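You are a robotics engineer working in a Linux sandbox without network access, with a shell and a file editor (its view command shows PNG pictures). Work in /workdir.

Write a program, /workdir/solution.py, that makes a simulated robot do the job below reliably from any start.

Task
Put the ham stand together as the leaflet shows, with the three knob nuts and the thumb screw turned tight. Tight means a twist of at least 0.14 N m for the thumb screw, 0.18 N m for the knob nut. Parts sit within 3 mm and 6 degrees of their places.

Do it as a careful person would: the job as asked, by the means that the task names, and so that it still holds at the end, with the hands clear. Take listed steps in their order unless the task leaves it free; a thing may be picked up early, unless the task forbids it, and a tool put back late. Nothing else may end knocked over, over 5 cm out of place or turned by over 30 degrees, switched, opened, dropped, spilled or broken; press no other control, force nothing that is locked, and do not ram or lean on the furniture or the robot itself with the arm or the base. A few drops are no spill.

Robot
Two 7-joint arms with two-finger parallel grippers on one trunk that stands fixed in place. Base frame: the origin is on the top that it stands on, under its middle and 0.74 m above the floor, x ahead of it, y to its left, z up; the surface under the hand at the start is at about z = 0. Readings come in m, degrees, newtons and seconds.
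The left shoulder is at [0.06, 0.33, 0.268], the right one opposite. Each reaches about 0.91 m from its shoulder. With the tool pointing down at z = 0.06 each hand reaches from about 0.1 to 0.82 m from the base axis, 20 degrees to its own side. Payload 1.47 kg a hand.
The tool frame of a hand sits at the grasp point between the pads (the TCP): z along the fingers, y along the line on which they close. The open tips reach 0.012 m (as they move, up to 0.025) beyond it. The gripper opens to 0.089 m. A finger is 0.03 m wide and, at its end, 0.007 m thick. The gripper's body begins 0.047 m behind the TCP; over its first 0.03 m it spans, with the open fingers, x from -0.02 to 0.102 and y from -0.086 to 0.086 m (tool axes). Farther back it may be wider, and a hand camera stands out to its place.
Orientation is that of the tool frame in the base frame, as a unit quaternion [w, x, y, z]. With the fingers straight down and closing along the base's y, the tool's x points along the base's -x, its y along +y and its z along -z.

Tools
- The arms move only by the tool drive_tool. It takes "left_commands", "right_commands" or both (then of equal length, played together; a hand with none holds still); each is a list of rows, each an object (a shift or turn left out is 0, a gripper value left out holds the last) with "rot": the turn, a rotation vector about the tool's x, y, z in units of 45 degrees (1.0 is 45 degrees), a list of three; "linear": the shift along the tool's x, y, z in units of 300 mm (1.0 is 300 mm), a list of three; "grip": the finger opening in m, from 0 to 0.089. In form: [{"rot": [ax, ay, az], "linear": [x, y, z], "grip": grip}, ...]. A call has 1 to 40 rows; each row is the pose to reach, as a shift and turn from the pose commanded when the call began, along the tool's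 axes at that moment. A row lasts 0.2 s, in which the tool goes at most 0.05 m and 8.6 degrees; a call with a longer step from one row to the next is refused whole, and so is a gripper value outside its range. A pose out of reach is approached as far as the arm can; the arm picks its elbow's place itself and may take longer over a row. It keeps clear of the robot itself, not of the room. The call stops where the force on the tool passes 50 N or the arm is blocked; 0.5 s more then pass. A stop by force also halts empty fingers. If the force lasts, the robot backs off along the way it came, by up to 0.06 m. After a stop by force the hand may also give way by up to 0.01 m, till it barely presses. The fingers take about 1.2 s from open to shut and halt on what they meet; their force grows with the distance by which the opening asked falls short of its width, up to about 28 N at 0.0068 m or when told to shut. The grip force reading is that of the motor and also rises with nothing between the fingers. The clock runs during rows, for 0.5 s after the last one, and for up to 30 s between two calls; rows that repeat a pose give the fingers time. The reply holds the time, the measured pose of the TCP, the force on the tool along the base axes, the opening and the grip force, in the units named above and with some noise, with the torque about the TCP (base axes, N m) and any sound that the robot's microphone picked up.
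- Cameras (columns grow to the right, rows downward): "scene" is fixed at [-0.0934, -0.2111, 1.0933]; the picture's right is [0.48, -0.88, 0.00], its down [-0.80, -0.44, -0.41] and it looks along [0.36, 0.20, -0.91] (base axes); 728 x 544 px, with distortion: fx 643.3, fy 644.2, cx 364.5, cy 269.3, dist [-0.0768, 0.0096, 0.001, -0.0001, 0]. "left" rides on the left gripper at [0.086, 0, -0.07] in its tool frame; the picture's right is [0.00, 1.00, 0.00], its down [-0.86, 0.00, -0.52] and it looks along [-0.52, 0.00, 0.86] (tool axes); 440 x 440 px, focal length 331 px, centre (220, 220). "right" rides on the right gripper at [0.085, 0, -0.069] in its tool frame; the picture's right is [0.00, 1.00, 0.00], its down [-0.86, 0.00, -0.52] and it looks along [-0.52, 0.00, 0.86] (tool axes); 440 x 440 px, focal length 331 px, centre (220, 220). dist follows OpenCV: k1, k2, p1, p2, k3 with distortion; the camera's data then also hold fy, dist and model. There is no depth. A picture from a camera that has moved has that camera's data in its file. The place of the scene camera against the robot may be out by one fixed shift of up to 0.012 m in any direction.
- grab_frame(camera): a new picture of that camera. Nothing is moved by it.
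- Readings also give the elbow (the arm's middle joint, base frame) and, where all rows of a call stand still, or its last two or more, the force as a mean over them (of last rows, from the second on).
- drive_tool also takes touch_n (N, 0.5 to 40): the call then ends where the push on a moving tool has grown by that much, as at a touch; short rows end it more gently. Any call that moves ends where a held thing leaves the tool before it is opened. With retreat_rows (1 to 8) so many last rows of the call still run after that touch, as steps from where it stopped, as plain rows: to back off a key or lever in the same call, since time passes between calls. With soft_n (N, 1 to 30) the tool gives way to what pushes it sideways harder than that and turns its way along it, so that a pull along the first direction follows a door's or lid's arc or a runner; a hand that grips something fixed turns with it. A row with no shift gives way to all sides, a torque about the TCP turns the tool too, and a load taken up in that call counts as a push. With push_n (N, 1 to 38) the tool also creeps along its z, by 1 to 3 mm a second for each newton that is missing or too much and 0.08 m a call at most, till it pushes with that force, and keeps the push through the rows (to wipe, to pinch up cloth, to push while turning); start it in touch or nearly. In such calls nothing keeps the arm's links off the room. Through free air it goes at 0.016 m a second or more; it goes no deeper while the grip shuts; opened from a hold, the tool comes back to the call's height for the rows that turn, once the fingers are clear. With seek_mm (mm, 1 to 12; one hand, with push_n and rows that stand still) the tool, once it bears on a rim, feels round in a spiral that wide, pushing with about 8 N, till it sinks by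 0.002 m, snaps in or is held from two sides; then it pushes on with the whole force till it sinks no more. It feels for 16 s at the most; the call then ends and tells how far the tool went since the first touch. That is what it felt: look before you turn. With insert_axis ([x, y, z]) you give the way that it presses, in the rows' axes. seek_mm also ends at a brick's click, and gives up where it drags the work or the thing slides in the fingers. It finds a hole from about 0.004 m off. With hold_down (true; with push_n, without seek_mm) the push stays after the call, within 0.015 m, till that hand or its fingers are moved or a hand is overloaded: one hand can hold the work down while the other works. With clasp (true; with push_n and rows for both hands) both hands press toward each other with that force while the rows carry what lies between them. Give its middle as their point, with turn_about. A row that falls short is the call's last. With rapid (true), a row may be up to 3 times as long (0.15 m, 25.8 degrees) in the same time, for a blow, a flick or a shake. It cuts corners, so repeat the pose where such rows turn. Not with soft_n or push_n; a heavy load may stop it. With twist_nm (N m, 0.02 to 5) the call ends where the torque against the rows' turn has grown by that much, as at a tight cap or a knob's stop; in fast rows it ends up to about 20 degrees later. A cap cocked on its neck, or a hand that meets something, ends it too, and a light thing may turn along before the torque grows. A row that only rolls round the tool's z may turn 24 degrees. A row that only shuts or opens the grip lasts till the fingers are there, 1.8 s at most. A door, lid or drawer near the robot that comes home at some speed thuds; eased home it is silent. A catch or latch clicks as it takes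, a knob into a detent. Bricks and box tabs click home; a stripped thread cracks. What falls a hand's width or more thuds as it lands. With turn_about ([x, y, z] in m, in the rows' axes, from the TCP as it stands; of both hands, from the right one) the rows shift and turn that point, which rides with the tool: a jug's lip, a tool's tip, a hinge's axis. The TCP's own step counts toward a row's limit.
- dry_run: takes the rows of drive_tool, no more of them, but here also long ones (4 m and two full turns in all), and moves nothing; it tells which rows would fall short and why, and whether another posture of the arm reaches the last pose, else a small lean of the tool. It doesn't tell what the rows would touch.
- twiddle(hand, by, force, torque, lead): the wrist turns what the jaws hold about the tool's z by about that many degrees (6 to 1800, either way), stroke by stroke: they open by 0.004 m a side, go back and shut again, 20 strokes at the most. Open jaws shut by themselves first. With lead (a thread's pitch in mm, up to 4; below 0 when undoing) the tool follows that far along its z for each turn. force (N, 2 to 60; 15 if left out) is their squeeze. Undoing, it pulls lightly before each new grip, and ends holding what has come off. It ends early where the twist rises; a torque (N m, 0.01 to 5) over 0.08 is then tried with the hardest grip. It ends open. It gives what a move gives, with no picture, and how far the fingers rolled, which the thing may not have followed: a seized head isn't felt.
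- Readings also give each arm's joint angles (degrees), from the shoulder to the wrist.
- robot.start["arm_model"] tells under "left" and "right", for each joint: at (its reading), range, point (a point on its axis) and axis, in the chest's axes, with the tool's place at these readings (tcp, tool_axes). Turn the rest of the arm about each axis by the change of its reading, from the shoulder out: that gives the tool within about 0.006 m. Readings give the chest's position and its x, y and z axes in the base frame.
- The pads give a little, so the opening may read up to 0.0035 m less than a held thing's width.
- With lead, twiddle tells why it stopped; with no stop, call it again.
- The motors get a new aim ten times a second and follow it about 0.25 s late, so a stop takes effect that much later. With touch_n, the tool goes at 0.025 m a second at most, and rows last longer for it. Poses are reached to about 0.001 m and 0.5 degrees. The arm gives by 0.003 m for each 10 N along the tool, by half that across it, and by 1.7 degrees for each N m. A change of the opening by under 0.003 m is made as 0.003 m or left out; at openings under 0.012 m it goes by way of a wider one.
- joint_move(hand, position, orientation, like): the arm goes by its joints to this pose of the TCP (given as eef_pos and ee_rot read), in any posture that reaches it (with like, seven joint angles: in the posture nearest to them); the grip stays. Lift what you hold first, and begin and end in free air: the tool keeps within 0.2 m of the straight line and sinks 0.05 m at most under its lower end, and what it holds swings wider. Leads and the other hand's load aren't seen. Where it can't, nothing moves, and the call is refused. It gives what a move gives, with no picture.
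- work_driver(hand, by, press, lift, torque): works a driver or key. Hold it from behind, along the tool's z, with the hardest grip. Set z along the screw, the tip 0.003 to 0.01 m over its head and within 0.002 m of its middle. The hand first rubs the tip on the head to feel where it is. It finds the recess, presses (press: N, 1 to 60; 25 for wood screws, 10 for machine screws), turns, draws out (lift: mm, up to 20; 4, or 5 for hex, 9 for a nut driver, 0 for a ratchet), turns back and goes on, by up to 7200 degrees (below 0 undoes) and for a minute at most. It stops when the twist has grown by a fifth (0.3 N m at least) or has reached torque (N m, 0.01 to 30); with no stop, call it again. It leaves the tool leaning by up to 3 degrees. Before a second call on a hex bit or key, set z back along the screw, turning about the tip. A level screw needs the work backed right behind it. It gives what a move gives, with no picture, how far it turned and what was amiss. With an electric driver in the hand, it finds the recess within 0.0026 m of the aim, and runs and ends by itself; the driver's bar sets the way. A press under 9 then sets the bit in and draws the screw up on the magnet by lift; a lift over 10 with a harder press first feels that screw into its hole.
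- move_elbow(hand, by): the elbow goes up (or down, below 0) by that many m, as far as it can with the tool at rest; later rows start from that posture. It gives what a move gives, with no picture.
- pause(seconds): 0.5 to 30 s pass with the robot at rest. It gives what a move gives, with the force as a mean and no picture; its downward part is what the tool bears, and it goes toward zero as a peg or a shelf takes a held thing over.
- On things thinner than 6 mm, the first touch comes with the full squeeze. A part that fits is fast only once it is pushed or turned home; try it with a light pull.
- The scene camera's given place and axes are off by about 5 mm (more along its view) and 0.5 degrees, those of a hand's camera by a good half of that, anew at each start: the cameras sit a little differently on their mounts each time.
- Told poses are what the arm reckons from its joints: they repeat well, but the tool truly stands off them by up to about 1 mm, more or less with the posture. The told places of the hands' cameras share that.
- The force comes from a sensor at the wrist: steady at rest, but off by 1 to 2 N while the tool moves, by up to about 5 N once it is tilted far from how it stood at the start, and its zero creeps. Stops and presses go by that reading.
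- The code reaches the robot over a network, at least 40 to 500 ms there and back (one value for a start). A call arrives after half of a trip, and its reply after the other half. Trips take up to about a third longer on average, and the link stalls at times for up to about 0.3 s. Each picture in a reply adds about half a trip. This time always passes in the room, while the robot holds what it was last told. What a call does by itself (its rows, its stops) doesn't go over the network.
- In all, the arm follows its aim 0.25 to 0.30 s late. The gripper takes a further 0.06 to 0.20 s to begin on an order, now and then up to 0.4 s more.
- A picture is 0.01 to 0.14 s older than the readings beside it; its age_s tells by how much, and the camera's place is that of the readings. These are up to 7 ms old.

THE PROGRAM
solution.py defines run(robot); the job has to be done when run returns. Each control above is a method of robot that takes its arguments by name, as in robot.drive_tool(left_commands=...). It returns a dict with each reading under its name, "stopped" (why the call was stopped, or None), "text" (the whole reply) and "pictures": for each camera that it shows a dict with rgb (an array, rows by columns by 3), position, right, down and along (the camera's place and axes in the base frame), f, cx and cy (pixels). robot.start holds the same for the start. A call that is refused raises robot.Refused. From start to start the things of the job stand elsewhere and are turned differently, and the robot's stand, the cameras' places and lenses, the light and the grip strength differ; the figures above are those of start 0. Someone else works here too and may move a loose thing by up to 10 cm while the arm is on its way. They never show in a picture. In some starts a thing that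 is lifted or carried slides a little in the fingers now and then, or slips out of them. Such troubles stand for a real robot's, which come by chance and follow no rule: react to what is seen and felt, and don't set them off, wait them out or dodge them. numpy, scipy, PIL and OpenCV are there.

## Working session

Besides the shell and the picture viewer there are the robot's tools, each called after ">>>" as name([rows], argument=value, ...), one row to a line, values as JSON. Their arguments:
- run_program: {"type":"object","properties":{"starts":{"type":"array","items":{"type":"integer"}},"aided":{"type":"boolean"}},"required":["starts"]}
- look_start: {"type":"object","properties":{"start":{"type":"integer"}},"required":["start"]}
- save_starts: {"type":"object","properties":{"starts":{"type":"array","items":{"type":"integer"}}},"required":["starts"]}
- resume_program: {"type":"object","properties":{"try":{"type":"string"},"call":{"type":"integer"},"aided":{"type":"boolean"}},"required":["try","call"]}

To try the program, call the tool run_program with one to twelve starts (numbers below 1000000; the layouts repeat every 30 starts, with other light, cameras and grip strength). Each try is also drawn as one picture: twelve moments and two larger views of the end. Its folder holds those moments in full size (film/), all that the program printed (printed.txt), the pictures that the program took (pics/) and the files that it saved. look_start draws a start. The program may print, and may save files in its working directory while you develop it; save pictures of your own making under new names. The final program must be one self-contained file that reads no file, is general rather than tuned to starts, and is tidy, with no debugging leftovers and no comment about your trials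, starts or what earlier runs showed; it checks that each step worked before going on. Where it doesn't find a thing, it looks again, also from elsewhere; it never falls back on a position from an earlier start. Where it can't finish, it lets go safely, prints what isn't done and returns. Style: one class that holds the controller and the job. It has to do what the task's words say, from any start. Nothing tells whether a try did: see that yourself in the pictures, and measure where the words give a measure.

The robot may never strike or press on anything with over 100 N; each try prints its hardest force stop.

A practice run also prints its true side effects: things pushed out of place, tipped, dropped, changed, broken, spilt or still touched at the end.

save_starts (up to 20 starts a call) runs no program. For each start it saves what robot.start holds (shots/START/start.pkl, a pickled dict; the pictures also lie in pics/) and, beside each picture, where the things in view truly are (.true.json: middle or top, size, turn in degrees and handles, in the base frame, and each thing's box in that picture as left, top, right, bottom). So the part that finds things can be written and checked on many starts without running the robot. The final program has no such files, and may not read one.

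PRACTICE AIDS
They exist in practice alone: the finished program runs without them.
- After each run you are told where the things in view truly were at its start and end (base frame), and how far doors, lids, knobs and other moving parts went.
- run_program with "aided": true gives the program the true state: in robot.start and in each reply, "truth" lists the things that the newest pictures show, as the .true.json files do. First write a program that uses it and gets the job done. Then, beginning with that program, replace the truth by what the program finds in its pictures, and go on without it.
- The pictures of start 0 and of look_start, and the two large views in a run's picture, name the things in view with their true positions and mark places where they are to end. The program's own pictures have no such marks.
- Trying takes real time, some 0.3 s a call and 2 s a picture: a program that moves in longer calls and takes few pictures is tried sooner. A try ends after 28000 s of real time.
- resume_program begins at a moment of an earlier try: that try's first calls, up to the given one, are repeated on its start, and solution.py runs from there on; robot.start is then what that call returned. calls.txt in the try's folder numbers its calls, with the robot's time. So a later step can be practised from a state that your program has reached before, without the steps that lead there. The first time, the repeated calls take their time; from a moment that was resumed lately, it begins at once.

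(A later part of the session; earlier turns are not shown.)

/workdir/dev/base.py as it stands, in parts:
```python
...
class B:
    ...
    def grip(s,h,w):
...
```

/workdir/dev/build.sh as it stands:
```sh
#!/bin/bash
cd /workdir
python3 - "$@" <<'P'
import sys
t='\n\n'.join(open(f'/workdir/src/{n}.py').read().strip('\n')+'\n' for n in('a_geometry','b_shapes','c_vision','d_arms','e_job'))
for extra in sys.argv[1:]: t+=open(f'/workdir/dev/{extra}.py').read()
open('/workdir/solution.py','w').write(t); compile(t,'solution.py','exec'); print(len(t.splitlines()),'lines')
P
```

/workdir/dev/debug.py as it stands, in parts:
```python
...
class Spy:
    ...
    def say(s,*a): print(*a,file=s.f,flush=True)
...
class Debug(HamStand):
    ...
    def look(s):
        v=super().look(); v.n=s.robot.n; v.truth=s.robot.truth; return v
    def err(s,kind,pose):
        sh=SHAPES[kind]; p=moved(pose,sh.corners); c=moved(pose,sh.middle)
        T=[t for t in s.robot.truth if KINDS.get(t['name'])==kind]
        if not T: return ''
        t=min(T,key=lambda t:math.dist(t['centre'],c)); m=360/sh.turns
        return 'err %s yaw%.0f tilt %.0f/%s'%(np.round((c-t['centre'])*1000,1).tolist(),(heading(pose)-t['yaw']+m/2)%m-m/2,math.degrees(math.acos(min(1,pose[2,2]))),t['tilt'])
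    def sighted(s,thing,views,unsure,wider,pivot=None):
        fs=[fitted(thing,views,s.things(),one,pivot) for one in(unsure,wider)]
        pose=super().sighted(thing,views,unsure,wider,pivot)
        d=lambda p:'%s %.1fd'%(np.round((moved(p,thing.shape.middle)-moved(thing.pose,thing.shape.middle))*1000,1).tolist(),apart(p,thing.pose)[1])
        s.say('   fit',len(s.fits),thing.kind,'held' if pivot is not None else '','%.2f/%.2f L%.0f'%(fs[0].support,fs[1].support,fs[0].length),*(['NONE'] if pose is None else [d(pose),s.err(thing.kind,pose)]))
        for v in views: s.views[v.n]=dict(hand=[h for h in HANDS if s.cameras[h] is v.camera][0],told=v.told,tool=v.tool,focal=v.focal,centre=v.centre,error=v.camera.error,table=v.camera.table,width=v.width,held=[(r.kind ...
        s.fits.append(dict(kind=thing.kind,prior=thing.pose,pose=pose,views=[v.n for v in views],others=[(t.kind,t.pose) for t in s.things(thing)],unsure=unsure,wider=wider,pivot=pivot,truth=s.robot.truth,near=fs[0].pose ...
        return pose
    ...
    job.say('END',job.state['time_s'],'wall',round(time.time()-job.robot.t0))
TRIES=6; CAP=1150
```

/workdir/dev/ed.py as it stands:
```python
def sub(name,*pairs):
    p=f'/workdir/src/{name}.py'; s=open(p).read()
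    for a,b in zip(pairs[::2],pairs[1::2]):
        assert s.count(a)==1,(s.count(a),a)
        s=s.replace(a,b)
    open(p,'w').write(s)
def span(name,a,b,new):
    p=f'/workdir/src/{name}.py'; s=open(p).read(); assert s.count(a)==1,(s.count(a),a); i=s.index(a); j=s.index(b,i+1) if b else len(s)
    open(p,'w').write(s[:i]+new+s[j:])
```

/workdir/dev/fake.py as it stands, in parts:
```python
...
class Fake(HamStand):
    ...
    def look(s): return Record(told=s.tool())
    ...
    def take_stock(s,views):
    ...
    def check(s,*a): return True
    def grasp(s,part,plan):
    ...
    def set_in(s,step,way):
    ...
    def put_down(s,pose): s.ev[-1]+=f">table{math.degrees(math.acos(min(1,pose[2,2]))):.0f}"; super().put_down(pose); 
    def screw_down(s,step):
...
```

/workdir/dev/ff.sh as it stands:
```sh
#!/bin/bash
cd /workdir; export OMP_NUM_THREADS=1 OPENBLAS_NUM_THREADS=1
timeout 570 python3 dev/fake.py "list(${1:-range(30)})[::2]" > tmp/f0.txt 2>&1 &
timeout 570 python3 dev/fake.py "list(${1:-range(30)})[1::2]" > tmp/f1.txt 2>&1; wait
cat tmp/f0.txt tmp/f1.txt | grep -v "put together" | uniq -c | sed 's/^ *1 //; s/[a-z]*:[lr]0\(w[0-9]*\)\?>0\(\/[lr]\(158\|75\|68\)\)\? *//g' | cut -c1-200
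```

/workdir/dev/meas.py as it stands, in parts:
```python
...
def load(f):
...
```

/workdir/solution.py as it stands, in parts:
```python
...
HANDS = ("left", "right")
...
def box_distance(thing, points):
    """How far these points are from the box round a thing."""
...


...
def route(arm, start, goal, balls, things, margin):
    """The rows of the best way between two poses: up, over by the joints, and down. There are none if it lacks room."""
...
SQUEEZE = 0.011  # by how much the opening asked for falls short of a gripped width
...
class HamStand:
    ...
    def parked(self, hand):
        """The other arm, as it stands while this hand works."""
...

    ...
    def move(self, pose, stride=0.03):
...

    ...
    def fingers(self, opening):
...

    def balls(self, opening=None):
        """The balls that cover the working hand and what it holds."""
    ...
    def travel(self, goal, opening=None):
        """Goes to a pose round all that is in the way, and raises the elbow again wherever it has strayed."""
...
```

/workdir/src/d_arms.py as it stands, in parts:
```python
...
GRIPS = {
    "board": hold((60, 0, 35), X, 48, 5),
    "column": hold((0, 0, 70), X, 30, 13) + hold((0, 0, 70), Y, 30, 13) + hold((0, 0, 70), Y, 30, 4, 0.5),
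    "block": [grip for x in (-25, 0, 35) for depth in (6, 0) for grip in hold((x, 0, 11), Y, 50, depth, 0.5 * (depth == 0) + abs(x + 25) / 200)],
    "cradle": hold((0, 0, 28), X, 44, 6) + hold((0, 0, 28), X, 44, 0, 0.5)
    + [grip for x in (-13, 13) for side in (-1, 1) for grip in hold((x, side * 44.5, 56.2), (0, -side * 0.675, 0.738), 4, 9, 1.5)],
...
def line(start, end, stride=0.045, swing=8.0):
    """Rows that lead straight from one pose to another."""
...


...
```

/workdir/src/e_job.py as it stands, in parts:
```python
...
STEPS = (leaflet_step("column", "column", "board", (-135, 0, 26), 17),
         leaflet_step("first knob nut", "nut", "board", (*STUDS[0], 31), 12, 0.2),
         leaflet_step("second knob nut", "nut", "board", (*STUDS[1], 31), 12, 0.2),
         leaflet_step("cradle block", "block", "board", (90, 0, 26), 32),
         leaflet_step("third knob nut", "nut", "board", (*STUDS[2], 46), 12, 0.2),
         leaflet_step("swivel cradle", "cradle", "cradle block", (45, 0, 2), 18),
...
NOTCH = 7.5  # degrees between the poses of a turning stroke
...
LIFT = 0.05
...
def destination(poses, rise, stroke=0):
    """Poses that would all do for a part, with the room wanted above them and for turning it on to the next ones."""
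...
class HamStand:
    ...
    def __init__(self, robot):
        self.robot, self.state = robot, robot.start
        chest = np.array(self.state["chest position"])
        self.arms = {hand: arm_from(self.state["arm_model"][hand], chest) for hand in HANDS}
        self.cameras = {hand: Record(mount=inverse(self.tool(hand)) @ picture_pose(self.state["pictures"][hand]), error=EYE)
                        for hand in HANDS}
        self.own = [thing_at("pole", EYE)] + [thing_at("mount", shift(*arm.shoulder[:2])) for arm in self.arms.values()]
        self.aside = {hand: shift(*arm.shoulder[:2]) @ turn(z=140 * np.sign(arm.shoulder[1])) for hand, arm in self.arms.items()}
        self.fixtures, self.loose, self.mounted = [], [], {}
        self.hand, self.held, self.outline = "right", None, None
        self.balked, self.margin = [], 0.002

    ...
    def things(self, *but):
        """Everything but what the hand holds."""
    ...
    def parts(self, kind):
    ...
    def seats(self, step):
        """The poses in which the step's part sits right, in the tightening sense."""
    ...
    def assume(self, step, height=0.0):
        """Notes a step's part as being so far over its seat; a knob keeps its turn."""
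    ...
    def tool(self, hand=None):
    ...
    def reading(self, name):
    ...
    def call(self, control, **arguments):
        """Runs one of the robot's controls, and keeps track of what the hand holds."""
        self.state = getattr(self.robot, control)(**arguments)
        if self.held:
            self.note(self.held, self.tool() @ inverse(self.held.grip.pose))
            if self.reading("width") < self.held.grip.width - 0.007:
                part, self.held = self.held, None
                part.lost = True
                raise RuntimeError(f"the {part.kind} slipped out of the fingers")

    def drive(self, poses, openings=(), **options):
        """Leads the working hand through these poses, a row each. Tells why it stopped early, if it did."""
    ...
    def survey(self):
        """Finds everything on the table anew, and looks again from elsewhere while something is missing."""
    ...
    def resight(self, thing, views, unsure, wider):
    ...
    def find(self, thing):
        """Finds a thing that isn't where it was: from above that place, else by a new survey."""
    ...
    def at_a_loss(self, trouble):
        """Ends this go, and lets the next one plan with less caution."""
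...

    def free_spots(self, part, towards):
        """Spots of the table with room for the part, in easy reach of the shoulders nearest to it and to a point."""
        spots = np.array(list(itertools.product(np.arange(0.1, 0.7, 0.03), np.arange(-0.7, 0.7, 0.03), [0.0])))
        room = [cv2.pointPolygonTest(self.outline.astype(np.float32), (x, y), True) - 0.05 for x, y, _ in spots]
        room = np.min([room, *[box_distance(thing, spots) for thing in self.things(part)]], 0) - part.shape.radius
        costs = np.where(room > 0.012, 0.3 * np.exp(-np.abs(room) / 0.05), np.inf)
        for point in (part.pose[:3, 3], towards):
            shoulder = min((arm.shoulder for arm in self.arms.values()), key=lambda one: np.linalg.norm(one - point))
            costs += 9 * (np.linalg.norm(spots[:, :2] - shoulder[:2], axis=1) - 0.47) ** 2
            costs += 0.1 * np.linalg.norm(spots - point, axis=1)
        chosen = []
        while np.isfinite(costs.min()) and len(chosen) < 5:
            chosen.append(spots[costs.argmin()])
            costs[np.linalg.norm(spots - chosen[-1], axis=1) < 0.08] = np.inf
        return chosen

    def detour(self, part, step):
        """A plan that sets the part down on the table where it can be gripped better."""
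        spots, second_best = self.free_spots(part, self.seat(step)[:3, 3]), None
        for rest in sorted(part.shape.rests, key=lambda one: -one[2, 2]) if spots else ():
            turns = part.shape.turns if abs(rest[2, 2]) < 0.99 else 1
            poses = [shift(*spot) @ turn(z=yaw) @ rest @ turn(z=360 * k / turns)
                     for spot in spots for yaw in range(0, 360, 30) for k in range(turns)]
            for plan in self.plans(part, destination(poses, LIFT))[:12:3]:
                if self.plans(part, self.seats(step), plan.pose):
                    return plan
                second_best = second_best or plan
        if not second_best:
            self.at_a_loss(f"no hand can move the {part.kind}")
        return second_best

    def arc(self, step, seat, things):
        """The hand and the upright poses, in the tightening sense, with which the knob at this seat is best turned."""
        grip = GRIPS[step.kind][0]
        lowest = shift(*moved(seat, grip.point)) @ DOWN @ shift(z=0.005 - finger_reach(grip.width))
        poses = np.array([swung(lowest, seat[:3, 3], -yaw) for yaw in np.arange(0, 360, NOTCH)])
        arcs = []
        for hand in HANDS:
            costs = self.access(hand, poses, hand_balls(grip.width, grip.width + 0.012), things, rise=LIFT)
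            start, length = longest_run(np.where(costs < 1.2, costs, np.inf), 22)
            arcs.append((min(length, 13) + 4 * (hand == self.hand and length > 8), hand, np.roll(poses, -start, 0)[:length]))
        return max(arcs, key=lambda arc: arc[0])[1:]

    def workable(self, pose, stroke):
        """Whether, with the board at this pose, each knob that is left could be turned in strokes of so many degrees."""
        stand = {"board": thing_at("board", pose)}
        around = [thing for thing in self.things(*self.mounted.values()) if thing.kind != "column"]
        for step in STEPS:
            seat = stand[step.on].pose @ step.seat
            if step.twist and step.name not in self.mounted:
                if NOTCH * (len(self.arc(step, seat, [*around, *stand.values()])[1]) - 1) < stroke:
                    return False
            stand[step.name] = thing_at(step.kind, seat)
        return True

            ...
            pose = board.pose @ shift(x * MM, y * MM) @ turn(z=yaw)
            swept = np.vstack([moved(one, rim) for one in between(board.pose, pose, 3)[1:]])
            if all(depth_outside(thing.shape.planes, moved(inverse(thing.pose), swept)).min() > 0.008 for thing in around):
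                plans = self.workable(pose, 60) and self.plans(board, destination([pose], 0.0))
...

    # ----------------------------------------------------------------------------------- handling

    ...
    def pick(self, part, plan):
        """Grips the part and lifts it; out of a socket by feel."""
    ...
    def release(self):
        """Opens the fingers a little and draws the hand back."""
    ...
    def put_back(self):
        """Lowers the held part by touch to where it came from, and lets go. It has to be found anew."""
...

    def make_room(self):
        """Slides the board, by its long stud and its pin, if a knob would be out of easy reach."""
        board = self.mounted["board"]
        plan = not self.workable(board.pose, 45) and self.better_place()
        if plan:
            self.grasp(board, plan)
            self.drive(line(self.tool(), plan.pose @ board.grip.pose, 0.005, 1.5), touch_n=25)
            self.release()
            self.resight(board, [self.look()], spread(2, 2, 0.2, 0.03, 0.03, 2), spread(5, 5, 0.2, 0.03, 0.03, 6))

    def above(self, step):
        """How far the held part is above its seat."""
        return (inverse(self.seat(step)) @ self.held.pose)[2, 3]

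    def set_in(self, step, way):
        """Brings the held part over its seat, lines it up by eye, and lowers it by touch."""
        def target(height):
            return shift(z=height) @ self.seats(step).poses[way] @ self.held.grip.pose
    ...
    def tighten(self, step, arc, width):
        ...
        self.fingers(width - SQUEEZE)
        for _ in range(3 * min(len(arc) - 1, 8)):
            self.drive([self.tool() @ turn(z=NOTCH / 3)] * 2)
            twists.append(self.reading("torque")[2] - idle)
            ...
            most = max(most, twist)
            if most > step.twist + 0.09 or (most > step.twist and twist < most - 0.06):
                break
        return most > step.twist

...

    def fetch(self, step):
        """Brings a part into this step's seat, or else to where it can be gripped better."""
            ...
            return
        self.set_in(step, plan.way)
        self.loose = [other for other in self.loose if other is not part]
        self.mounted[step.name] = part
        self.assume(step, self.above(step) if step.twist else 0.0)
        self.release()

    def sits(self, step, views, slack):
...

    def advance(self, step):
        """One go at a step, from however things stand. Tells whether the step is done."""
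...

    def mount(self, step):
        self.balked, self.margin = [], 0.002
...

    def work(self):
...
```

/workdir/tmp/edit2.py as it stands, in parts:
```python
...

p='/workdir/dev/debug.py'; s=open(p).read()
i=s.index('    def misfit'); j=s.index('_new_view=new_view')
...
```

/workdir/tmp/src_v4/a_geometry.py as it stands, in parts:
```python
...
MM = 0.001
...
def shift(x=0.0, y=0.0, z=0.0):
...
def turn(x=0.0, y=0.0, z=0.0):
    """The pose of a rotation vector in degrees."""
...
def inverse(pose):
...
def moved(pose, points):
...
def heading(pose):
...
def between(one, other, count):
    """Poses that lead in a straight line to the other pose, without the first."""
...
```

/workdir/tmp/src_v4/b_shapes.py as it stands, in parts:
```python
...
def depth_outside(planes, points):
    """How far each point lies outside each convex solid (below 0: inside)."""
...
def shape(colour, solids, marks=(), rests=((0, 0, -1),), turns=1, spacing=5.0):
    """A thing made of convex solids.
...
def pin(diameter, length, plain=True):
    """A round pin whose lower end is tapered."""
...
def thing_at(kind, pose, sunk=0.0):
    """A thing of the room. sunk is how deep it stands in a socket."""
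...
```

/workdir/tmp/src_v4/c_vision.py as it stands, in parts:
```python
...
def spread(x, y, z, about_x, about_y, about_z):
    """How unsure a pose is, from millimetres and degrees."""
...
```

```bash
cd /workdir; cat > dev/a2.py <<'P'
__name__='x'; exec(open('/workdir/dev/fake.py').read())
def strokes(f,pose):
    stand={'board':thing_at('board',pose)}; around=f.own+f.fixtures; o=[]
    for step in STEPS:
        seat=stand[step.on].pose@step.seat
        if step.twist: o.append(NOTCH*(len(f.arc(step,seat,[*around,*stand.values()])[1])-1))
        stand[step.name]=thing_at(step.kind,seat)
    return min(o)
for n in eval(sys.argv[1]):
    f=Fake(n); f.take_stock([]); b=f.mounted['board']; o=[]
    for d in range(0,230,10):
        pose=b.pose@shift(d*MM); rim=moved(pose,b.shape.edges[:,:3])
        obs=[t.kind[:2] for t in f.things(b) if depth_outside(t.shape.planes,moved(inverse(t.pose),rim)).min()<0.008]
        o.append(f"{d}:{strokes(f,pose):.0f}"+''.join('/'+k for k in obs))
    print(n,np.round(b.pose[:2,3],3),'%.0f'%heading(b.pose),' '.join(o),flush=True)
P
export OMP_NUM_THREADS=1 OPENBLAS_NUM_THREADS=1; python3 dev/a2.py '[5,6,14,18,25,27,15,7,11,29]'; python3 - <<'P'
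import json,glob
for n in (9,17,19,21):
    T={}
    for c in('scene','left','right'):
        j=json.load(open(f'/workdir/shots/{n}/pics/000_{c}.true.json')); j=j if isinstance(j,list) else j['things']
        for t in j: T[(t['name'],tuple(t['centre']))]=t
    print(n,[(k[0][:6],k[1][:2],t['yaw']) for k,t in T.items()])
P
```

```text
5 [0.279 0.219] -87 0:8 10:22 20:45 30:60 40:60 50:60 60:68 70:68 80:68 90:68 100:68 110:68 120:68 130:68 140:68 150:68 160:68 170:68 180:68/tr 190:68/tr 200:68/tr 210:68/tr 220:68/tr
6 [0.258 0.276] -91 0:-8 10:-8 20:-8 30:-8 40:-8 50:-8 60:-8 70:-8 80:-8/bl 90:-8/bl 100:-8/bl 110:-8/bl 120:-8/bl/sc 130:68/bl/sc 140:68/bl/di/sc 150:68/bl/di/sc 160:75/bl/di/sc 170:75/bl/di 180:75/bl/di 190:75/tr/bl/di 200:75/tr/bl/di 210:75/tr/bl/di 220:75/tr/bl/di
14 [ 0.26  -0.088] 1 0:8 10:15 20:60 30:68 40:68 50:68 60:68/le 70:68/le 80:68/le 90:68/le 100:68/le 110:68/le 120:68/le 130:60/le 140:60/le 150:60/le 160:60/le 170:60/le 180:60/le 190:68/le 200:68/le 210:68/le 220:60/le
18 [0.273 0.187] -83 0:-8 10:-8 20:-8/bl/di 30:60/bl/di 40:68/bl/di 50:75/bl/di 60:75/bl/di 70:75/bl/di 80:75/bl/di 90:75/bl/di 100:75/bl/di 110:75/bl/di 120:75/bl/di 130:75/bl/di 140:75/tr/bl/di 150:75/tr/bl/di 160:75/tr/bl/di 170:75/tr/bl/di 180:75/tr/bl/di 190:75/tr/bl/di 200:75/tr/bl/di 210:75/tr/bl/di 220:75/tr/bl/di
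25 [0.258 0.268] -80 0:-8 10:-8 20:-8 30:-8 40:-8 50:-8 60:-8 70:-8/bl 80:-8/bl 90:-8/bl 100:-8/bl 110:68/bl 120:68/bl 130:68/bl 140:68/bl 150:68/bl 160:68/bl 170:68/tr/bl 180:68/tr/bl 190:68/tr/bl 200:68/tr/bl 210:68/tr/bl 220:68/tr/bl
27 [0.244 0.198] -90 0:-8 10:-8 20:-8 30:-8 40:-8 50:-8 60:-8/nu 70:75/nu 80:75/bl/nu 90:75/bl/nu 100:75/bl/nu 110:75/bl/nu 120:75/bl/nu 130:75/bl/nu 140:75/bl/nu 150:75/bl/nu 160:75/tr/bl/nu 170:75/tr/bl/nu 180:75/tr/bl/nu 190:75/tr/bl/nu 200:75/tr/bl/nu 210:75/tr/bl/nu 220:75/tr/bl/nu
15 [0.288 0.184] -86 0:68 10:68 20:68 30:68 40:68 50:68 60:68/bl 70:68/bl 80:68/bl 90:68/bl 100:68/bl 110:68/bl 120:68/bl 130:68/bl 140:68/bl 150:68/bl 160:68/bl 170:68/bl 180:68/bl 190:68/tr/bl/cr 200:68/tr/bl/cr 210:68/tr/bl/cr 220:68/tr/bl/cr
7 [0.286 0.16 ] -90 0:60 10:60 20:75 30:75 40:75 50:75 60:75 70:75 80:75 90:75 100:75 110:75 120:75 130:75 140:75 150:75/sc 160:75/sc 170:75/tr/sc 180:75/tr/sc 190:75/tr/sc 200:75/tr/sc 210:75/tr/sc 220:75/tr/sc
11 [0.211 0.077] -95 0:68 10:68 20:68 30:68 40:68 50:68/bl 60:68/bl 70:68/bl 80:68/bl 90:68/bl 100:68/bl/cr 110:68/bl/cr 120:68/bl/cr 130:68/bl/cr 140:68/bl/cr 150:68/bl/cr 160:68/bl/cr 170:68/mo/bl/cr 180:68/mo/tr/bl/cr 190:68/mo/tr/bl/cr 200:68/mo/tr/bl/cr 210:68/mo/tr/bl/cr 220:68/mo/tr/bl/cr
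29 [0.217 0.079] -96 0:68 10:68 20:68 30:68 40:68 50:68/bl 60:68/bl 70:68/bl 80:68/bl 90:68/bl 100:68/bl 110:68/bl 120:68/bl 130:68/tr/bl 140:68/tr/bl 150:68/tr/bl 160:68/tr/bl 170:68/mo/tr/bl 180:68/mo/tr/bl 190:68/mo/tr/bl 200:68/mo/tr/bl 210:68/mo/tr/bl 220:68/mo/tr/bl
9 [('ham st', (0.278, 0.17), -90.0), ('column', (0.472, 0.442), 129.0), ('square', (0.255, 0.525), -90.0), ('hoop', (0.34, 0.525), -90.0), ('cradle', (0.208, -0.159), 179.0), ('swivel', (0.44, -0.248), 113.0), ('drip d', (0.458, -0.081), 161.0), ('knob n', (0.126, 0.152), 79.0), ('knob n', (0.451, 0.166), -171.0), ('knob n', (0.444, 0.06), 162.0), ('thumb ', (0.104, -0.038), -78.0), ('leafle', (0.65, 0.103), -87.0)]
17 [('ham st', (0.295, -0.05), -90.0), ('column', (0.393, 0.226), 133.0), ('square', (0.255, 0.325), -90.0), ('hoop', (0.34, 0.325), -90.0), ('cradle', (0.244, -0.333), -141.0), ('swivel', (0.363, -0.493), -168.0), ('drip d', (0.44, -0.268), -174.0), ('knob n', (0.138, 0.175), -52.0), ('knob n', (0.145, -0.072), -8.0), ('knob n', (0.614, -0.271), 89.0), ('thumb ', (0.287, -0.571), -7.0), ('leafle', (0.589, 0.057), -92.0)]
19 [('ham st', (0.333, -0.042), -89.0), ('column', (0.331, 0.202), 99.0), ('square', (0.255, 0.325), -90.0), ('hoop', (0.34, 0.325), -90.0), ('cradle', (0.154, -0.512), -165.0), ('swivel', (0.334, -0.328), 30.0), ('drip d', (0.464, -0.296), 96.0), ('knob n', (0.213, -0.218), -97.0), ('knob n', (0.465, 0.149), -176.0), ('thumb ', (0.123, -0.21), 71.0), ('leafle', (0.639, -0.021), -90.0)]
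21 [('ham st', (0.295, 0.05), -90.0), ('column', (0.26, 0.326), -104.0), ('square', (0.255, 0.425), -90.0), ('hoop', (0.34, 0.425), -90.0), ('cradle', (0.332, -0.194), -3.0), ('swivel', (0.329, -0.472), -105.0), ('drip d', (0.6, -0.229), -139.0), ('knob n', (0.371, 0.536), -147.0), ('knob n', (0.152, 0.069), -134.0), ('knob n', (0.417, 0.104), 89.0), ('thumb ', (0.095, -0.108), 7.0), ('leafle', (0.584, 0.119), -100.0)]
```

```bash
cd /workdir; cat > dev/sl.py <<'P'
# what follows each slip
import sys,re
for d in sys.argv[1:]:
    L=open(f'/workdir/runs/{d}/dbg.txt').read().splitlines(); on=0
    for l in L:
        if 'TROUBLE' in l and re.search('slipped|left the tool|not where|not seen',l): on=2; print('##',d,l[:80]); continue
        if on and l.startswith('== STEP'): continue
        if on and (l.startswith(('-- grasp','STOCK','!!','   fit','   found')) or 'vantage' in l and 'joint' not in l):
            print('  ',re.sub(r' F \[.*','',l).replace(', ',' ')[:150])
            if l.startswith('-- grasp'): on=1
            elif on==1 and l.startswith('   fit'): on=0
P
python3 dev/sl.py 018_start{91,94,95,97,98,108,115} | grep -v "travel<park" | cut -c1-140
```

```text
## 018_start91 !! TROUBLE the column slipped out of the fingers
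   46 100s drive travel<vantage l 19  [143.6 -144.6 326.1] y-160.1
   49 106s drive travel<vantage l 19  [447.7 -97.6 326.4] y-20.3
   -- grasp column left lean 0 > 0 w 0.03
      fit 2 column  0.85/0.87 L1082 [0.0 0.3 -0.3] 0.1d err [0.0 1.1 -0.8] yaw-0 tilt 0/0
## 018_start94 !! TROUBLE the nut is not where it was
   136 326s drive travel<vantage r 7  [206.3 135.1 289.6] y40.0
   138 330s drive travel<vantage r 14  [248.1 -87.0 289.4] y-59.9
   -- grasp nut right lean 0 > 0 w 0.031
      fit 21 nut  0.80/0.80 L355 [0.4 0.1 0.0] 0.2d err [0.7 -0.4 -0.5] yaw0 tilt 0/0
## 018_start94 !! TROUBLE the cradle slipped out of the fingers
   287 778s drive travel<vantage r 19  [498.2 -254.2 310.6] y-80.3
   289 782s drive travel<vantage r 16  [434.7 -50.3 310.8] y34.1
   290 785s drive travel<vantage r 15  [293.6 101.6 310.6] y139.9
   -- grasp cradle right lean 0 > 0 w 0.044
      fit 56 cradle  0.91/0.92 L595 [0.5 0.0 0.0] 1.0d err [-0.2 0.5 -0.5] yaw-0 tilt 0/0
## 018_start94 !! TROUBLE the right hand fell short of a pose: stopped in row 6 (right hand): t
      fit 118 dish held 0.10/0.09 L1201 NONE
## 018_start94 !! TROUBLE the dish is not seen in the fingers
   444 1104s drive travel<vantage r 12  [462.4 -148.3 220.2] y2.5
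   445 1106s drive travel<vantage r 11  [468.3 -109.2 311.2] y79.9
   447 1110s drive travel<vantage r 12  [506.7 -266.4 311.3] y-3.6
   448 1113s drive travel<vantage r 11  [491.5 -409.8 311.0] y-80.2
   -- grasp dish right lean 0 > 0 w 0.0023
      fit 119 dish  0.87/0.89 L956 [0.4 0.0 -0.3] 0.1d err [0.3 0.5 -0.3] yaw0 tilt 0/0
## 018_start95 !! TROUBLE the column slipped out of the fingers
   56 122s drive travel<vantage l 7  [106.5 785.0 325.7] y100.1
   58 127s drive travel<vantage l 17  [362.6 477.3 326.6] y-20.0
   -- grasp board right lean 0 > 0 w 0.048
      fit 5 board  0.90/0.91 L1325 [-0.4 0.5 -0.2] 0.1d err [-0.1 -0.1 -0.6] yaw-0 tilt 0/0
## 018_start95 !! TROUBLE the cradle slipped out of the fingers
   320 789s drive travel<vantage r 15  [449.7 -153.3 232.0] y65.5
   321 793s drive travel<vantage r 15  [522.4 -244.5 309.2] y-40.0
   323 796s drive travel<vantage r 12  [416.1 -36.1 310.8] y44.0
   324 800s drive travel<vantage r 11  [246.3 85.3 310.5] y120.1
   -- grasp cradle right lean 45 > 61 w 0.004
      fit 73 cradle  0.91/0.92 L621 [0.2 0.2 -0.0] 0.1d err [0.0 0.1 -0.0] yaw52 tilt 90/90
## 018_start95 !! TROUBLE the cradle slipped out of the fingers
   352 853s drive travel<vantage r 6  [237.9 106.4 310.1] y140.1
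   355 859s drive travel<vantage r 13  [369.8 27.6 310.4] y49.8
   356 862s drive travel<vantage r 13  [470.7 -88.7 310.0] y-40.0
   -- grasp cradle right lean 60 > 54 w 0.004
      fit 78 cradle  0.67/0.88 L597 [2.5 1.8 3.7] 8.7d err [-0.3 -0.0 -0.3] yaw3 tilt 99/98
## 018_start97 !! TROUBLE the nut slipped out of the fingers
   69 146s drive travel<vantage r 11  [219.4 126.3 289.3] y100.0
   72 152s drive travel<vantage r 17  [444.0 -141.1 288.3] y-20.0
   -- grasp nut right lean 0 > 0 w 0.031
      fit 10 nut  0.86/0.87 L350 [0.2 0.3 0.0] 1.5d err [-0.7 0.5 -0.5] yaw-0 tilt 0/0
## 018_start97 !! TROUBLE the nut is not where it was
   221 416s drive travel<vantage l 7  [525.7 213.1 289.5] y-40.2
   224 422s drive travel<vantage l 19  [433.9 458.3 290.5] y100.2
   -- grasp nut left lean 0 > 0 w 0.031
      fit 23 nut  0.81/0.82 L337 [0.3 -0.1 0.0] 0.8d err [-0.8 -0.3 -0.5] yaw-1 tilt 0/0
## 018_start97 !! TROUBLE the cradle slipped out of the fingers
   366 798s drive travel<vantage r 14  [323.7 54.8 310.3] y100.0
   369 803s drive travel<vantage r 12  [415.7 -82.2 311.9] y16.3
   370 806s drive travel<vantage r 11  [448.4 -217.9 311.0] y-60.1
   -- grasp cradle right lean 45 > 61 w 0.004
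      fit 55 cradle  0.86/0.88 L523 [-0.8 1.0 0.1] 0.1d err [-1.1 1.5 0.1] yaw-72 tilt 90/90
## 018_start97 !! TROUBLE the cradle slipped out of the fingers
   395 846s drive travel<vantage r 14  [496.5 -155.1 310.0] y-40.1
   397 849s drive travel<vantage r 13  [394.1 -34.0 311.9] y50.1
   398 852s drive travel<vantage r 13  [264.2 40.0 309.9] y139.9
   -- grasp cradle right lean 0 > 0 w 0.044
      fit 60 cradle  0.92/0.94 L593 [0.8 -0.2 -0.1] 0.9d err [-0.5 0.7 -0.6] yaw-0 tilt 0/0
## 018_start98 !! TROUBLE the nut slipped out of the fingers
   72 165s drive travel<vantage r 19  [284.2 135.0 288.6] y160.1
   75 172s drive travel<vantage r 17  [425.8 14.9 288.4] y36.0
   76 176s drive travel<vantage r 16  [509.5 -133.0 289.3] y-79.8
   -- grasp nut right lean 0 > 0 w 0.031
      fit 10 nut  0.89/0.89 L354 [-0.8 0.5 0.0] 0.1d err [-0.2 0.4 -0.5] yaw0 tilt 0/0
## 018_start98 !! TROUBLE the right hand fell short of a pose: stopped in row 1 (right hand): t
      fit 108 dish held 0.09/0.11 L1173 NONE
## 018_start98 !! TROUBLE the dish is not seen in the fingers
   477 1142s drive travel<vantage r 8  [495.8 -177.3 311.2] y60.3
   479 1146s drive travel<vantage r 12  [478.9 -344.4 313.6] y-23.7
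   480 1149s drive travel<vantage r 11  [414.9 -467.4 311.9] y-100.4
   -- grasp dish left lean 0 > 0 w 0.0023
## 018_start108 !! TROUBLE the nut slipped out of the fingers
   105 212s drive travel<vantage l 7  [290.0 -4.6 288.5] y-60.0
   107 215s drive travel<vantage l 14  [342.9 298.9 288.8] y40.0
   -- grasp board right lean 1 > 1 w 0.048
      fit 16 board  0.92/0.94 L1337 [-0.0 -0.4 0.2] 0.4d 
## 018_start108 !! TROUBLE the board is not where it was
   169 348s drive travel<vantage r 16  [162.7 142.6 311.0] y91.6
   170 351s drive travel<vantage r 15  [28.4 97.3 384.3] y-160.1
   172 356s drive travel<vantage r 18  [244.4 78.2 385.0] y70.0
   173 360s drive travel<vantage r 18  [429.1 -49.3 385.9] y-60.1
   -- grasp board right lean 0 > 0 w 0.048
      fit 25 board  0.98/0.98 L1074 [0.3 -0.1 0.1] 0.1d 
## 018_start108 !! TROUBLE the board is not where it was
   !!!! FAILED first knob nut
   272 570s drive travel<vantage r 10  [422.7 -49.6 384.5] y-60.3
   274 575s drive travel<vantage r 18  [237.9 76.6 384.5] y70.0
   275 579s drive travel<vantage r 18  [22.6 98.5 385.3] y-160.1
   -- grasp board right lean 0 > 0 w 0.048
      fit 40 board  0.97/0.97 L1322 [-0.2 -0.2 0.0] 0.1d err [-1.3 -0.7 0.0] yaw-0 tilt 0/0
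## 018_start115 !! TROUBLE the column is not where it was
   52 116s drive travel<vantage l 9  [346.0 689.2 327.3] y40.1
   54 120s drive travel<vantage l 17  [-48.2 619.0 325.5] y160.0
   -- grasp board right lean 0 > 0 w 0.048
      fit 5 board  0.91/0.92 L1359 [-0.1 0.5 -0.2] 0.2d err [0.2 -0.1 -0.3] yaw-0 tilt 0/0
## 018_start115 !! TROUBLE the board is not where it was
   234 462s drive travel<vantage r 16  [171.5 155.9 311.1] y91.8
   235 466s drive travel<vantage r 15  [37.0 111.5 384.8] y-159.9
   238 472s drive travel<vantage r 18  [250.7 89.4 385.5] y69.8
   239 476s drive travel<vantage r 18  [437.5 -34.2 385.2] y-59.8
   -- grasp board right lean 0 > 0 w 0.048
      fit 43 board  0.97/0.97 L1335 [0.5 0.3 0.0] 0.3d err [0.4 -0.0 0.0] yaw-0 tilt 0/0
## 018_start115 !! TROUBLE the screw slipped out of the fingers
   519 1094s drive travel<vantage l 10  [181.7 -123.5 292.6] y0.1
   521 1098s drive travel<vantage l 15  [104.5 -116.9 320.4] y-99.9
   522 1101s drive travel<vantage l 15  [32.0 -97.5 292.1] y160.0
   -- grasp screw left lean 0 > 0 w 0.032
      fit 120 screw  0.76/0.81 L333 [0.2 0.0 0.1] 0.7d err [0.3 -0.3 0.1] yaw1 tilt 0/0
```

```bash
cd /workdir; python3 - <<'P'
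exec(open('dev/ed.py').read())
sub('e_job','self.fixtures, self.loose, self.mounted = [], [], {}','self.fixtures, self.loose, self.mounted, self.done = [], [], {}, set()',
 '''            if self.reading("width") < self.held.grip.width - 0.007:
''','''            if self.reading("width") < self.held.grip.width - 0.007 or "left the tool" in (self.state["stopped"] or ""):
''',
 'def free_spots(self, part, towards):','def free_spots(self, part, towards, reserved):',
 'for thing in self.things(part)]], 0) - part.shape.radius','for thing in self.things(part) + reserved]], 0) - part.shape.radius')
span('e_job','    def detour(','    def arc(','''    def layings(self, part, towards, *reserved):
        """Plans that set the part down on a free spot of the table, the more upright ones first."""
        spots = self.free_spots(part, towards, list(reserved))
        for rest in sorted(part.shape.rests, key=lambda one: -one[2, 2]) if spots else ():
            turns = part.shape.turns if abs(rest[2, 2]) < 0.99 else 1
            poses = [shift(*spot) @ turn(z=yaw) @ rest @ turn(z=360 * k / turns)
                     for spot in spots for yaw in range(0, 360, 30) for k in range(turns)]
            yield from self.plans(part, destination(poses, LIFT))[:12:3]

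    def detour(self, part, step):
        """A plan that sets the part down on the table where it can be gripped better."""
        second_best = None
        for plan in self.layings(part, self.seat(step)[:3, 3]):
            if self.plans(part, self.seats(step), plan.pose):
                return plan
            second_best = second_best or plan
        return second_best or self.at_a_loss(f"no hand can move the {part.kind}")

''')
span('e_job','    def workable(','    # ----------------------------------------------------------------------------------- handling','''    def in_way(self, pose):
        """The things that the board would meet on its way to this pose."""
        board = self.mounted["board"]
        rim = np.vstack([moved(one, board.shape.edges[:, :3]) for one in between(board.pose, pose, 8)])
        return [thing for thing in self.things(*self.mounted.values())
                if depth_outside(thing.shape.planes, moved(inverse(thing.pose), rim)).min() < 0.008]

    def workable(self, pose, stroke, cleared=()):
        """Whether, with the board at this pose, each knob that is left could be turned in strokes of so many degrees."""
        stand = {"board": thing_at("board", pose)}
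        around = self.things(*self.mounted.values(), *self.parts("column"), *cleared)
        for step in STEPS:
            seat = stand[step.on].pose @ step.seat
            if step.twist and step.name not in self.done:
                if NOTCH * (len(self.arc(step, seat, [*around, *stand.values()])[1]) - 1) < stroke:
                    return False
            stand[step.name] = thing_at(step.kind, seat)
        return True

    def better_place(self):
        """The nearest pose along the board's own length where all knobs are well within reach; None if there is none."""
        for way in sorted(np.linspace(-0.2, 0.2, 41), key=abs):
            pose = self.mounted["board"].pose @ shift(way)
            blocking = self.in_way(pose)
            if all(thing.kind in GRIPS for thing in blocking):
                if all(self.workable(pose @ shift(slack), 60, blocking) for slack in (0, -0.01, 0.01)):
                    return pose
        return None

''')
span('e_job','    def make_room(','    def above(','''    def make_room(self):
        """If a knob would be out of easy reach, clears the way and slides the board by its long stud and its pin."""
        board = self.mounted["board"]
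        pose = None if self.workable(board.pose, 45) else self.better_place()
        if pose is None:
            return
        for part in self.in_way(pose):
            plan = next(self.layings(part, part.pose[:3, 3], thing_at("board", pose)), None)
            self.pick(part, plan or self.at_a_loss(f"no hand can move the {part.kind} out of the board's way"))
            self.put_down(plan.pose)
        plans = self.plans(board, destination([pose], 0.0)) or self.at_a_loss("no hand can slide the board")
        self.grasp(board, plans[0])
        self.drive(line(self.tool(), shift(*(pose - board.pose)[:3, 3]) @ self.tool(), 0.005), touch_n=25)
        self.release()
        self.resight(board, [self.look()], spread(2, 2, 0.2, 0.03, 0.03, 2), spread(5, 5, 0.2, 0.03, 0.03, 6))

''')
sub('e_job','''        for _ in range(3 * min(len(arc) - 1, 8)):
''','''        for count in range(3 * min(len(arc) - 1, 8)):
''','''            if most > step.twist + 0.09 or (most > step.twist and twist < most - 0.06):
                break
''','''            if most > step.twist + 0.09 or (most > step.twist and twist < most - 0.06) or (count > 7 and max(twists) < 0.07):
                break
''','''        self.set_in(step, plan.way)
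        self.loose = [other for other in self.loose if other is not part]
        self.mounted[step.name] = part
        self.assume(step, self.above(step) if step.twist else 0.0)
        self.release()
''','''        self.set_in(step, plan.way)
        self.enlist(step, part, self.above(step))
        self.release()
''','''    def fetch(self, step):''','''    def enlist(self, step, part, height):
        """Counts a loose part as this step's; a knob stands so high over its seat."""
        self.loose = [other for other in self.loose if other is not part]
        self.mounted[step.name] = part
        self.assume(step, height if step.twist else 0.0)

    def fetch(self, step):''')
span('e_job','    def advance(','    def mount(','''    def seated(self, step, views):
        """Whether the step's part is in its seat, tight or not. If it isn't, it counts as loose again."""
        if self.check(step, views, step.entry + 0.002 if step.twist else 0.003):
            return True
        self.mounted[step.name].sunk = step.entry
        self.loose.append(self.mounted.pop(step.name))
        return False

    def get_ready(self, step):
        """Finds what has gone astray, which may have dropped into this step's seat, and makes room for the work."""
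        if "board" not in self.mounted:
            self.survey()
        if self.held and self.held.kind != step.kind:
            self.put_back()
        for part in self.parts(step.kind):
            if part.lost and step.name not in self.mounted and math.dist(part.pose[:2, 3], self.seat(step)[:2, 3]) < 0.03:
                self.enlist(step, part, 0.7 * step.entry)
                self.seated(step, [])
        while lost := [thing for thing in [self.mounted["board"], *self.loose] if thing.lost]:
            self.find(lost[0])
        if not self.held and "cradle block" not in self.mounted:
            self.make_room()

    def advance(self, step):
        """One go at a step, from however things stand. Tells whether the step is done."""
        self.get_ready(step)
        views = []
        if step.name not in self.mounted:
            self.fetch(step)
            if step.name not in self.mounted:
                return False
            views.append(self.look())
        if not self.seated(step, views):
            raise RuntimeError(f"the {step.name} does not sit right")
        if step.twist:
            self.screw_down(step)
            if not self.check(step, [self.look()], 0.003):
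                raise RuntimeError(f"the {step.name} is tight but not down on its seat")
        self.done.add(step.name)
        return True

''')
P
sed -i "s/f.ev.append(f\"{part.kind\[:3\]}/&/" dev/fake.py; dev/ff.sh '[5,6,14,18,25,27]'
```

```text
      3 cradle block: no hand can move the block
5 797s cpu13 boa:r0(40,0) /l60 blo:l15>15 
14 767s cpu12 boa:r0(30,0) col:l15>15 scr:l15>15/l158 
25 827s cpu13 blo:r0>table0 boa:r0(120,0) col:l15>15 
6 960s cpu18 blo:r0>table0 dis:r0w2>table0 scr:r0>table0 boa:r0(140,0) col:l15>15 scr:r0>table0 
18 917s cpu13 blo:r0>table0 dis:r0w56>table0 boa:r0(40,0) col:l15>15 /l60 scr:r15>15/l158 
27 889s cpu13 blo:l0>table0 nut:l0>table0 boa:r0(80,0) col:l15>15 nut:r30>30/r158 scr:l30>30/l158 
```

```bash
cd /workdir; python3 - <<'P'
p='dev/debug.py'; s=open(p).read()
s=s.replace("""        v=super().look(); v.n=s.robot.n; v.truth=s.robot.truth; return v
""","""        v=super().look(); v.n=s.robot.n; v.truth=s.robot.truth
        s.views[v.n]=dict(hand=s.hand,told=v.told,tool=v.tool,focal=v.focal,centre=v.centre,error=v.camera.error,table=v.camera.table,width=v.width,held=[(r.kind,r.pose) for r in v.riders[1:]],truth=v.truth)
        return v
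    def find(s,thing):
        rec=dict(kind=thing.kind,prior=thing.pose,first=s.robot.n,others=[(t.kind,t.pose) for t in s.things(thing)],outline=s.outline,find=True); s.fits.append(rec); s.say('-- find',len(s.fits)-1,thing.kind,np.round(thing.pose[:3,3]*1000).tolist())
        try: super().find(thing)
        finally: rec['last']=s.robot.n
        rec['pose']=thing.pose; s.robot.truth=[t for n,v in s.views.items() if n>rec['first'] for t in v['truth']]
        s.say('   found',not thing.lost,np.round(moved(thing.pose,thing.shape.middle)*1000).tolist(),s.err(thing.kind,thing.pose))
""")
s=s.replace("""        for v in views: s.views[v.n]=dict(hand=[h for h in HANDS if s.cameras[h] is v.camera][0],told=v.told,tool=v.tool,focal=v.focal,centre=v.centre,error=v.camera.error,table=v.camera.table,width=v.width,held=[(r.kind,r.pose) for r in v.riders[1:]])
""","""        for v in views: s.views[v.n].update(error=v.camera.error,table=v.camera.table,held=[(r.kind,r.pose) for r in v.riders[1:]])
""")
s=s.replace("TRIES=6; CAP=1150","TRIES=8; CAP=1550")
open(p,'w').write(s)
open('dev/stress.py','w').write('''

# ===== practice only: lets parts fall on purpose, and leaves the knobs loose =====
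_Debug=Debug
class Debug(_Debug):
    def __init__(s,r):
        super().__init__(r); s.rng=np.random.default_rng(int(abs(sum(r.start['left_eef_pos'])*1e4+r.start['pictures']['left']['rgb'].sum())))
        s.drops={st.name:1 for st in STEPS}; s.drops.update({'second knob nut':0,'drip dish':2,'swivel cradle':2}); s.surveys=0
    def screw_down(s,step):
        hand,arc=s.arc(step,s.seat(step),s.things(s.mounted[step.name])); s.say('   arc',hand,len(arc))
        if len(arc)<5: s.at_a_loss('no room to turn')
    def check(s,step,views,slack): return super().check(step,views,step.entry+.002 if step.twist else slack)
    def survey(s):
        if 'board' in s.mounted:
            s.say('!! NOT FOUND'); s.surveys+=1
            lost=[t for t in s.loose if t.lost]
            for t in lost:   # go on with the true place as an obstacle only
                s.loose=[o for o in s.loose if o is not t]
            raise GiveUp()
        super().survey()
    def mount(s,step):
        try: return super().mount(step)
        except GiveUp: s.say('!!!! FAILED',step.name); print('GAVE UP',step.name); return True
    def set_in(s,step,way):
        if not s.drops[step.name]: return super().set_in(step,way)
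        s.drops[step.name]-=1; part=s.held
        goal=shift(z=step.entry+LIFT)@s.seats(step).poses[way]@part.grip.pose
        rows=route(s.arms[s.hand],s.tool(),goal,s.balls(),s.things()+s.parked(s.hand),0.0)
        if not rows: return super().set_in(step,way)
        fine=[p for pair in zip([s.tool(),*rows],rows) for p in between(*pair,1)]
        bearers=[s.mounted['board']]+[t for t in s.fixtures if t.kind!='leaflet']
        over=[k for k,p in enumerate(fine) if k>0 and min(box_distance(t,moved(p@inverse(part.grip.pose),part.shape.middle)[None]*(1,1,0))[0] for t in bearers)<0.02]
        u=s.rng.random(); w=part.grip.width
        if u<.25 or not over:
            s.travel(goal)
            if u<.08: s.move(shift(z=.008-LIFT)@goal)
            rows=[s.tool()]; ops=[w+.004]; kind='hover'
        else:
            k=s.rng.choice(over); rows=(fine+[fine[-1]]*2)[:k+2]; ops=[None]*k+[w+.004]*2; kind='way %d/%d'%(k,len(fine))
        s.held=None; s.drive(rows,ops); s.fingers(max(0,w-SQUEEZE)); part.pose=s.tool()@inverse(part.grip.pose); part.lost=True
        s.say('-- DROP',part.kind,kind); raise RuntimeError('slipped (on purpose)')
class GiveUp(Exception): pass
TRIES=7; CAP=1200
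''')
P
dev/build.sh debug stress; python3 -c "
import ast;ast.parse(open('/workdir/solution.py').read())"; python3 -m pyflakes solution.py 2>/dev/null | head; sed -n 1,40p dev/data.py
```

```text
1747 lines
import pickle,glob,json,sys,time,os
def src(*names):
    for n in names: exec(compile(open(f'/workdir/src/{n}.py').read(),f'/workdir/src/{n}.py','exec'),globals())
KIND={'ham stand board':'board','column':'column','square arm':'arm','hoop':'hoop','cradle block':'block','swivel cradle':'cradle','drip dish':'dish','knob nut':'nut','thumb screw':'screw','leaflet':'leaflet'}
SURVEYS=sorted(glob.glob('/workdir/runs/009_*')+[d for d in glob.glob('/workdir/runs/011_*') if not d.endswith('start0')]+glob.glob('/workdir/runs/012_*'),key=lambda d:int(d.split('start')[1])%30)
def survey(d):
    log=pickle.load(open(d+'/log.pkl','rb')); pics=[]; T={}
    for n,kw,o in log[:14]:
        for t in o.get('truth',[]): T[(t['name'],tuple(t['centre']))]=t
        if n=='grab_frame' and kw['camera']!='scene': pics.append((kw['camera'],o['pictures'][kw['camera']]))
    return log[0][2],pics,list(T.values())
def truepose(t):
    return shift(t['centre'][0],t['centre'][1],t['foot_top_z'][0])@turn(z=t['yaw'])
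def quatpose(p,q): 
    T=shift(*p); T[:3,:3]=Rotation.from_quat(list(q[1:])+list(q[:1])).as_matrix(); return T
def views_of(d,upto=14):
    log=pickle.load(open(d+'/log.pkl','rb')); st=log[0][2]; cams={h:Record(error=np.eye(4),table=None,mount=inverse(quatpose(st[h+'_eef_pos'],st[h+'_ee_rot']))@picture_pose(st['pictures'][h]) if h in st['pictures'] else None) for h in HANDS}
    for c in cams.values():
        if c.mount is None: c.mount=shift(.086,0,-.07)@turn(-24.39,-24.37,87.55)
    pass; V=[]; T={}
    for i,(n,kw,o) in enumerate(log[:upto]):
        if 'left_eef_pos' in o: last=o
        for t in o.get('truth',[]): T[(t['name'],tuple(t['centre']))]=t
        if n=='grab_frame' and kw['camera']!='scene':
            h=kw['camera']; v=new_view(o['pictures'][h],cams[h],last[h+'_eef_pos'],last[h+'_width']); v.hand=h; v.call=i; v.truth=o.get('truth'); V.append(v)
    for h in HANDS:
        if any(v.hand==h for v in V): cams[h].table=table_light([v for v in V if v.hand==h][:8])
    for v in V: v.colours=colour_shares(v)
    return V,cams,list(T.values())
def overlay(v,things,k=2,crop=None,gamma=True):
    im=v.rgb[:,:,::-1]; im=(np.sqrt(im/255.)*255).astype(np.uint8) if gamma else im.copy()
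    im=cv2.resize(im,None,fx=k,fy=k,interpolation=cv2.INTER_CUBIC)
    for t in things:
        s=edge_samples(v,t,[o for o in things+v.riders if o is not t],3)
        if s:
            for q in projected(v,s.points)[0]: cv2.circle(im,tuple(np.round(((q+.5)*k-.5)*16).astype(int)),14,(255,0,255),-1,cv2.LINE_AA,4)
    if crop is not None:
        c=np.clip(projected(v,crop[0])[0],crop[1]/2,440-crop[1]/2); a=((c-crop[1]/2)*k).astype(int); im=im[a[1]:a[1]+crop[1]*k,a[0]:a[0]+crop[1]*k]
    return im
def tile(ims,cols,out='/workdir/tmp/a.png'):
```

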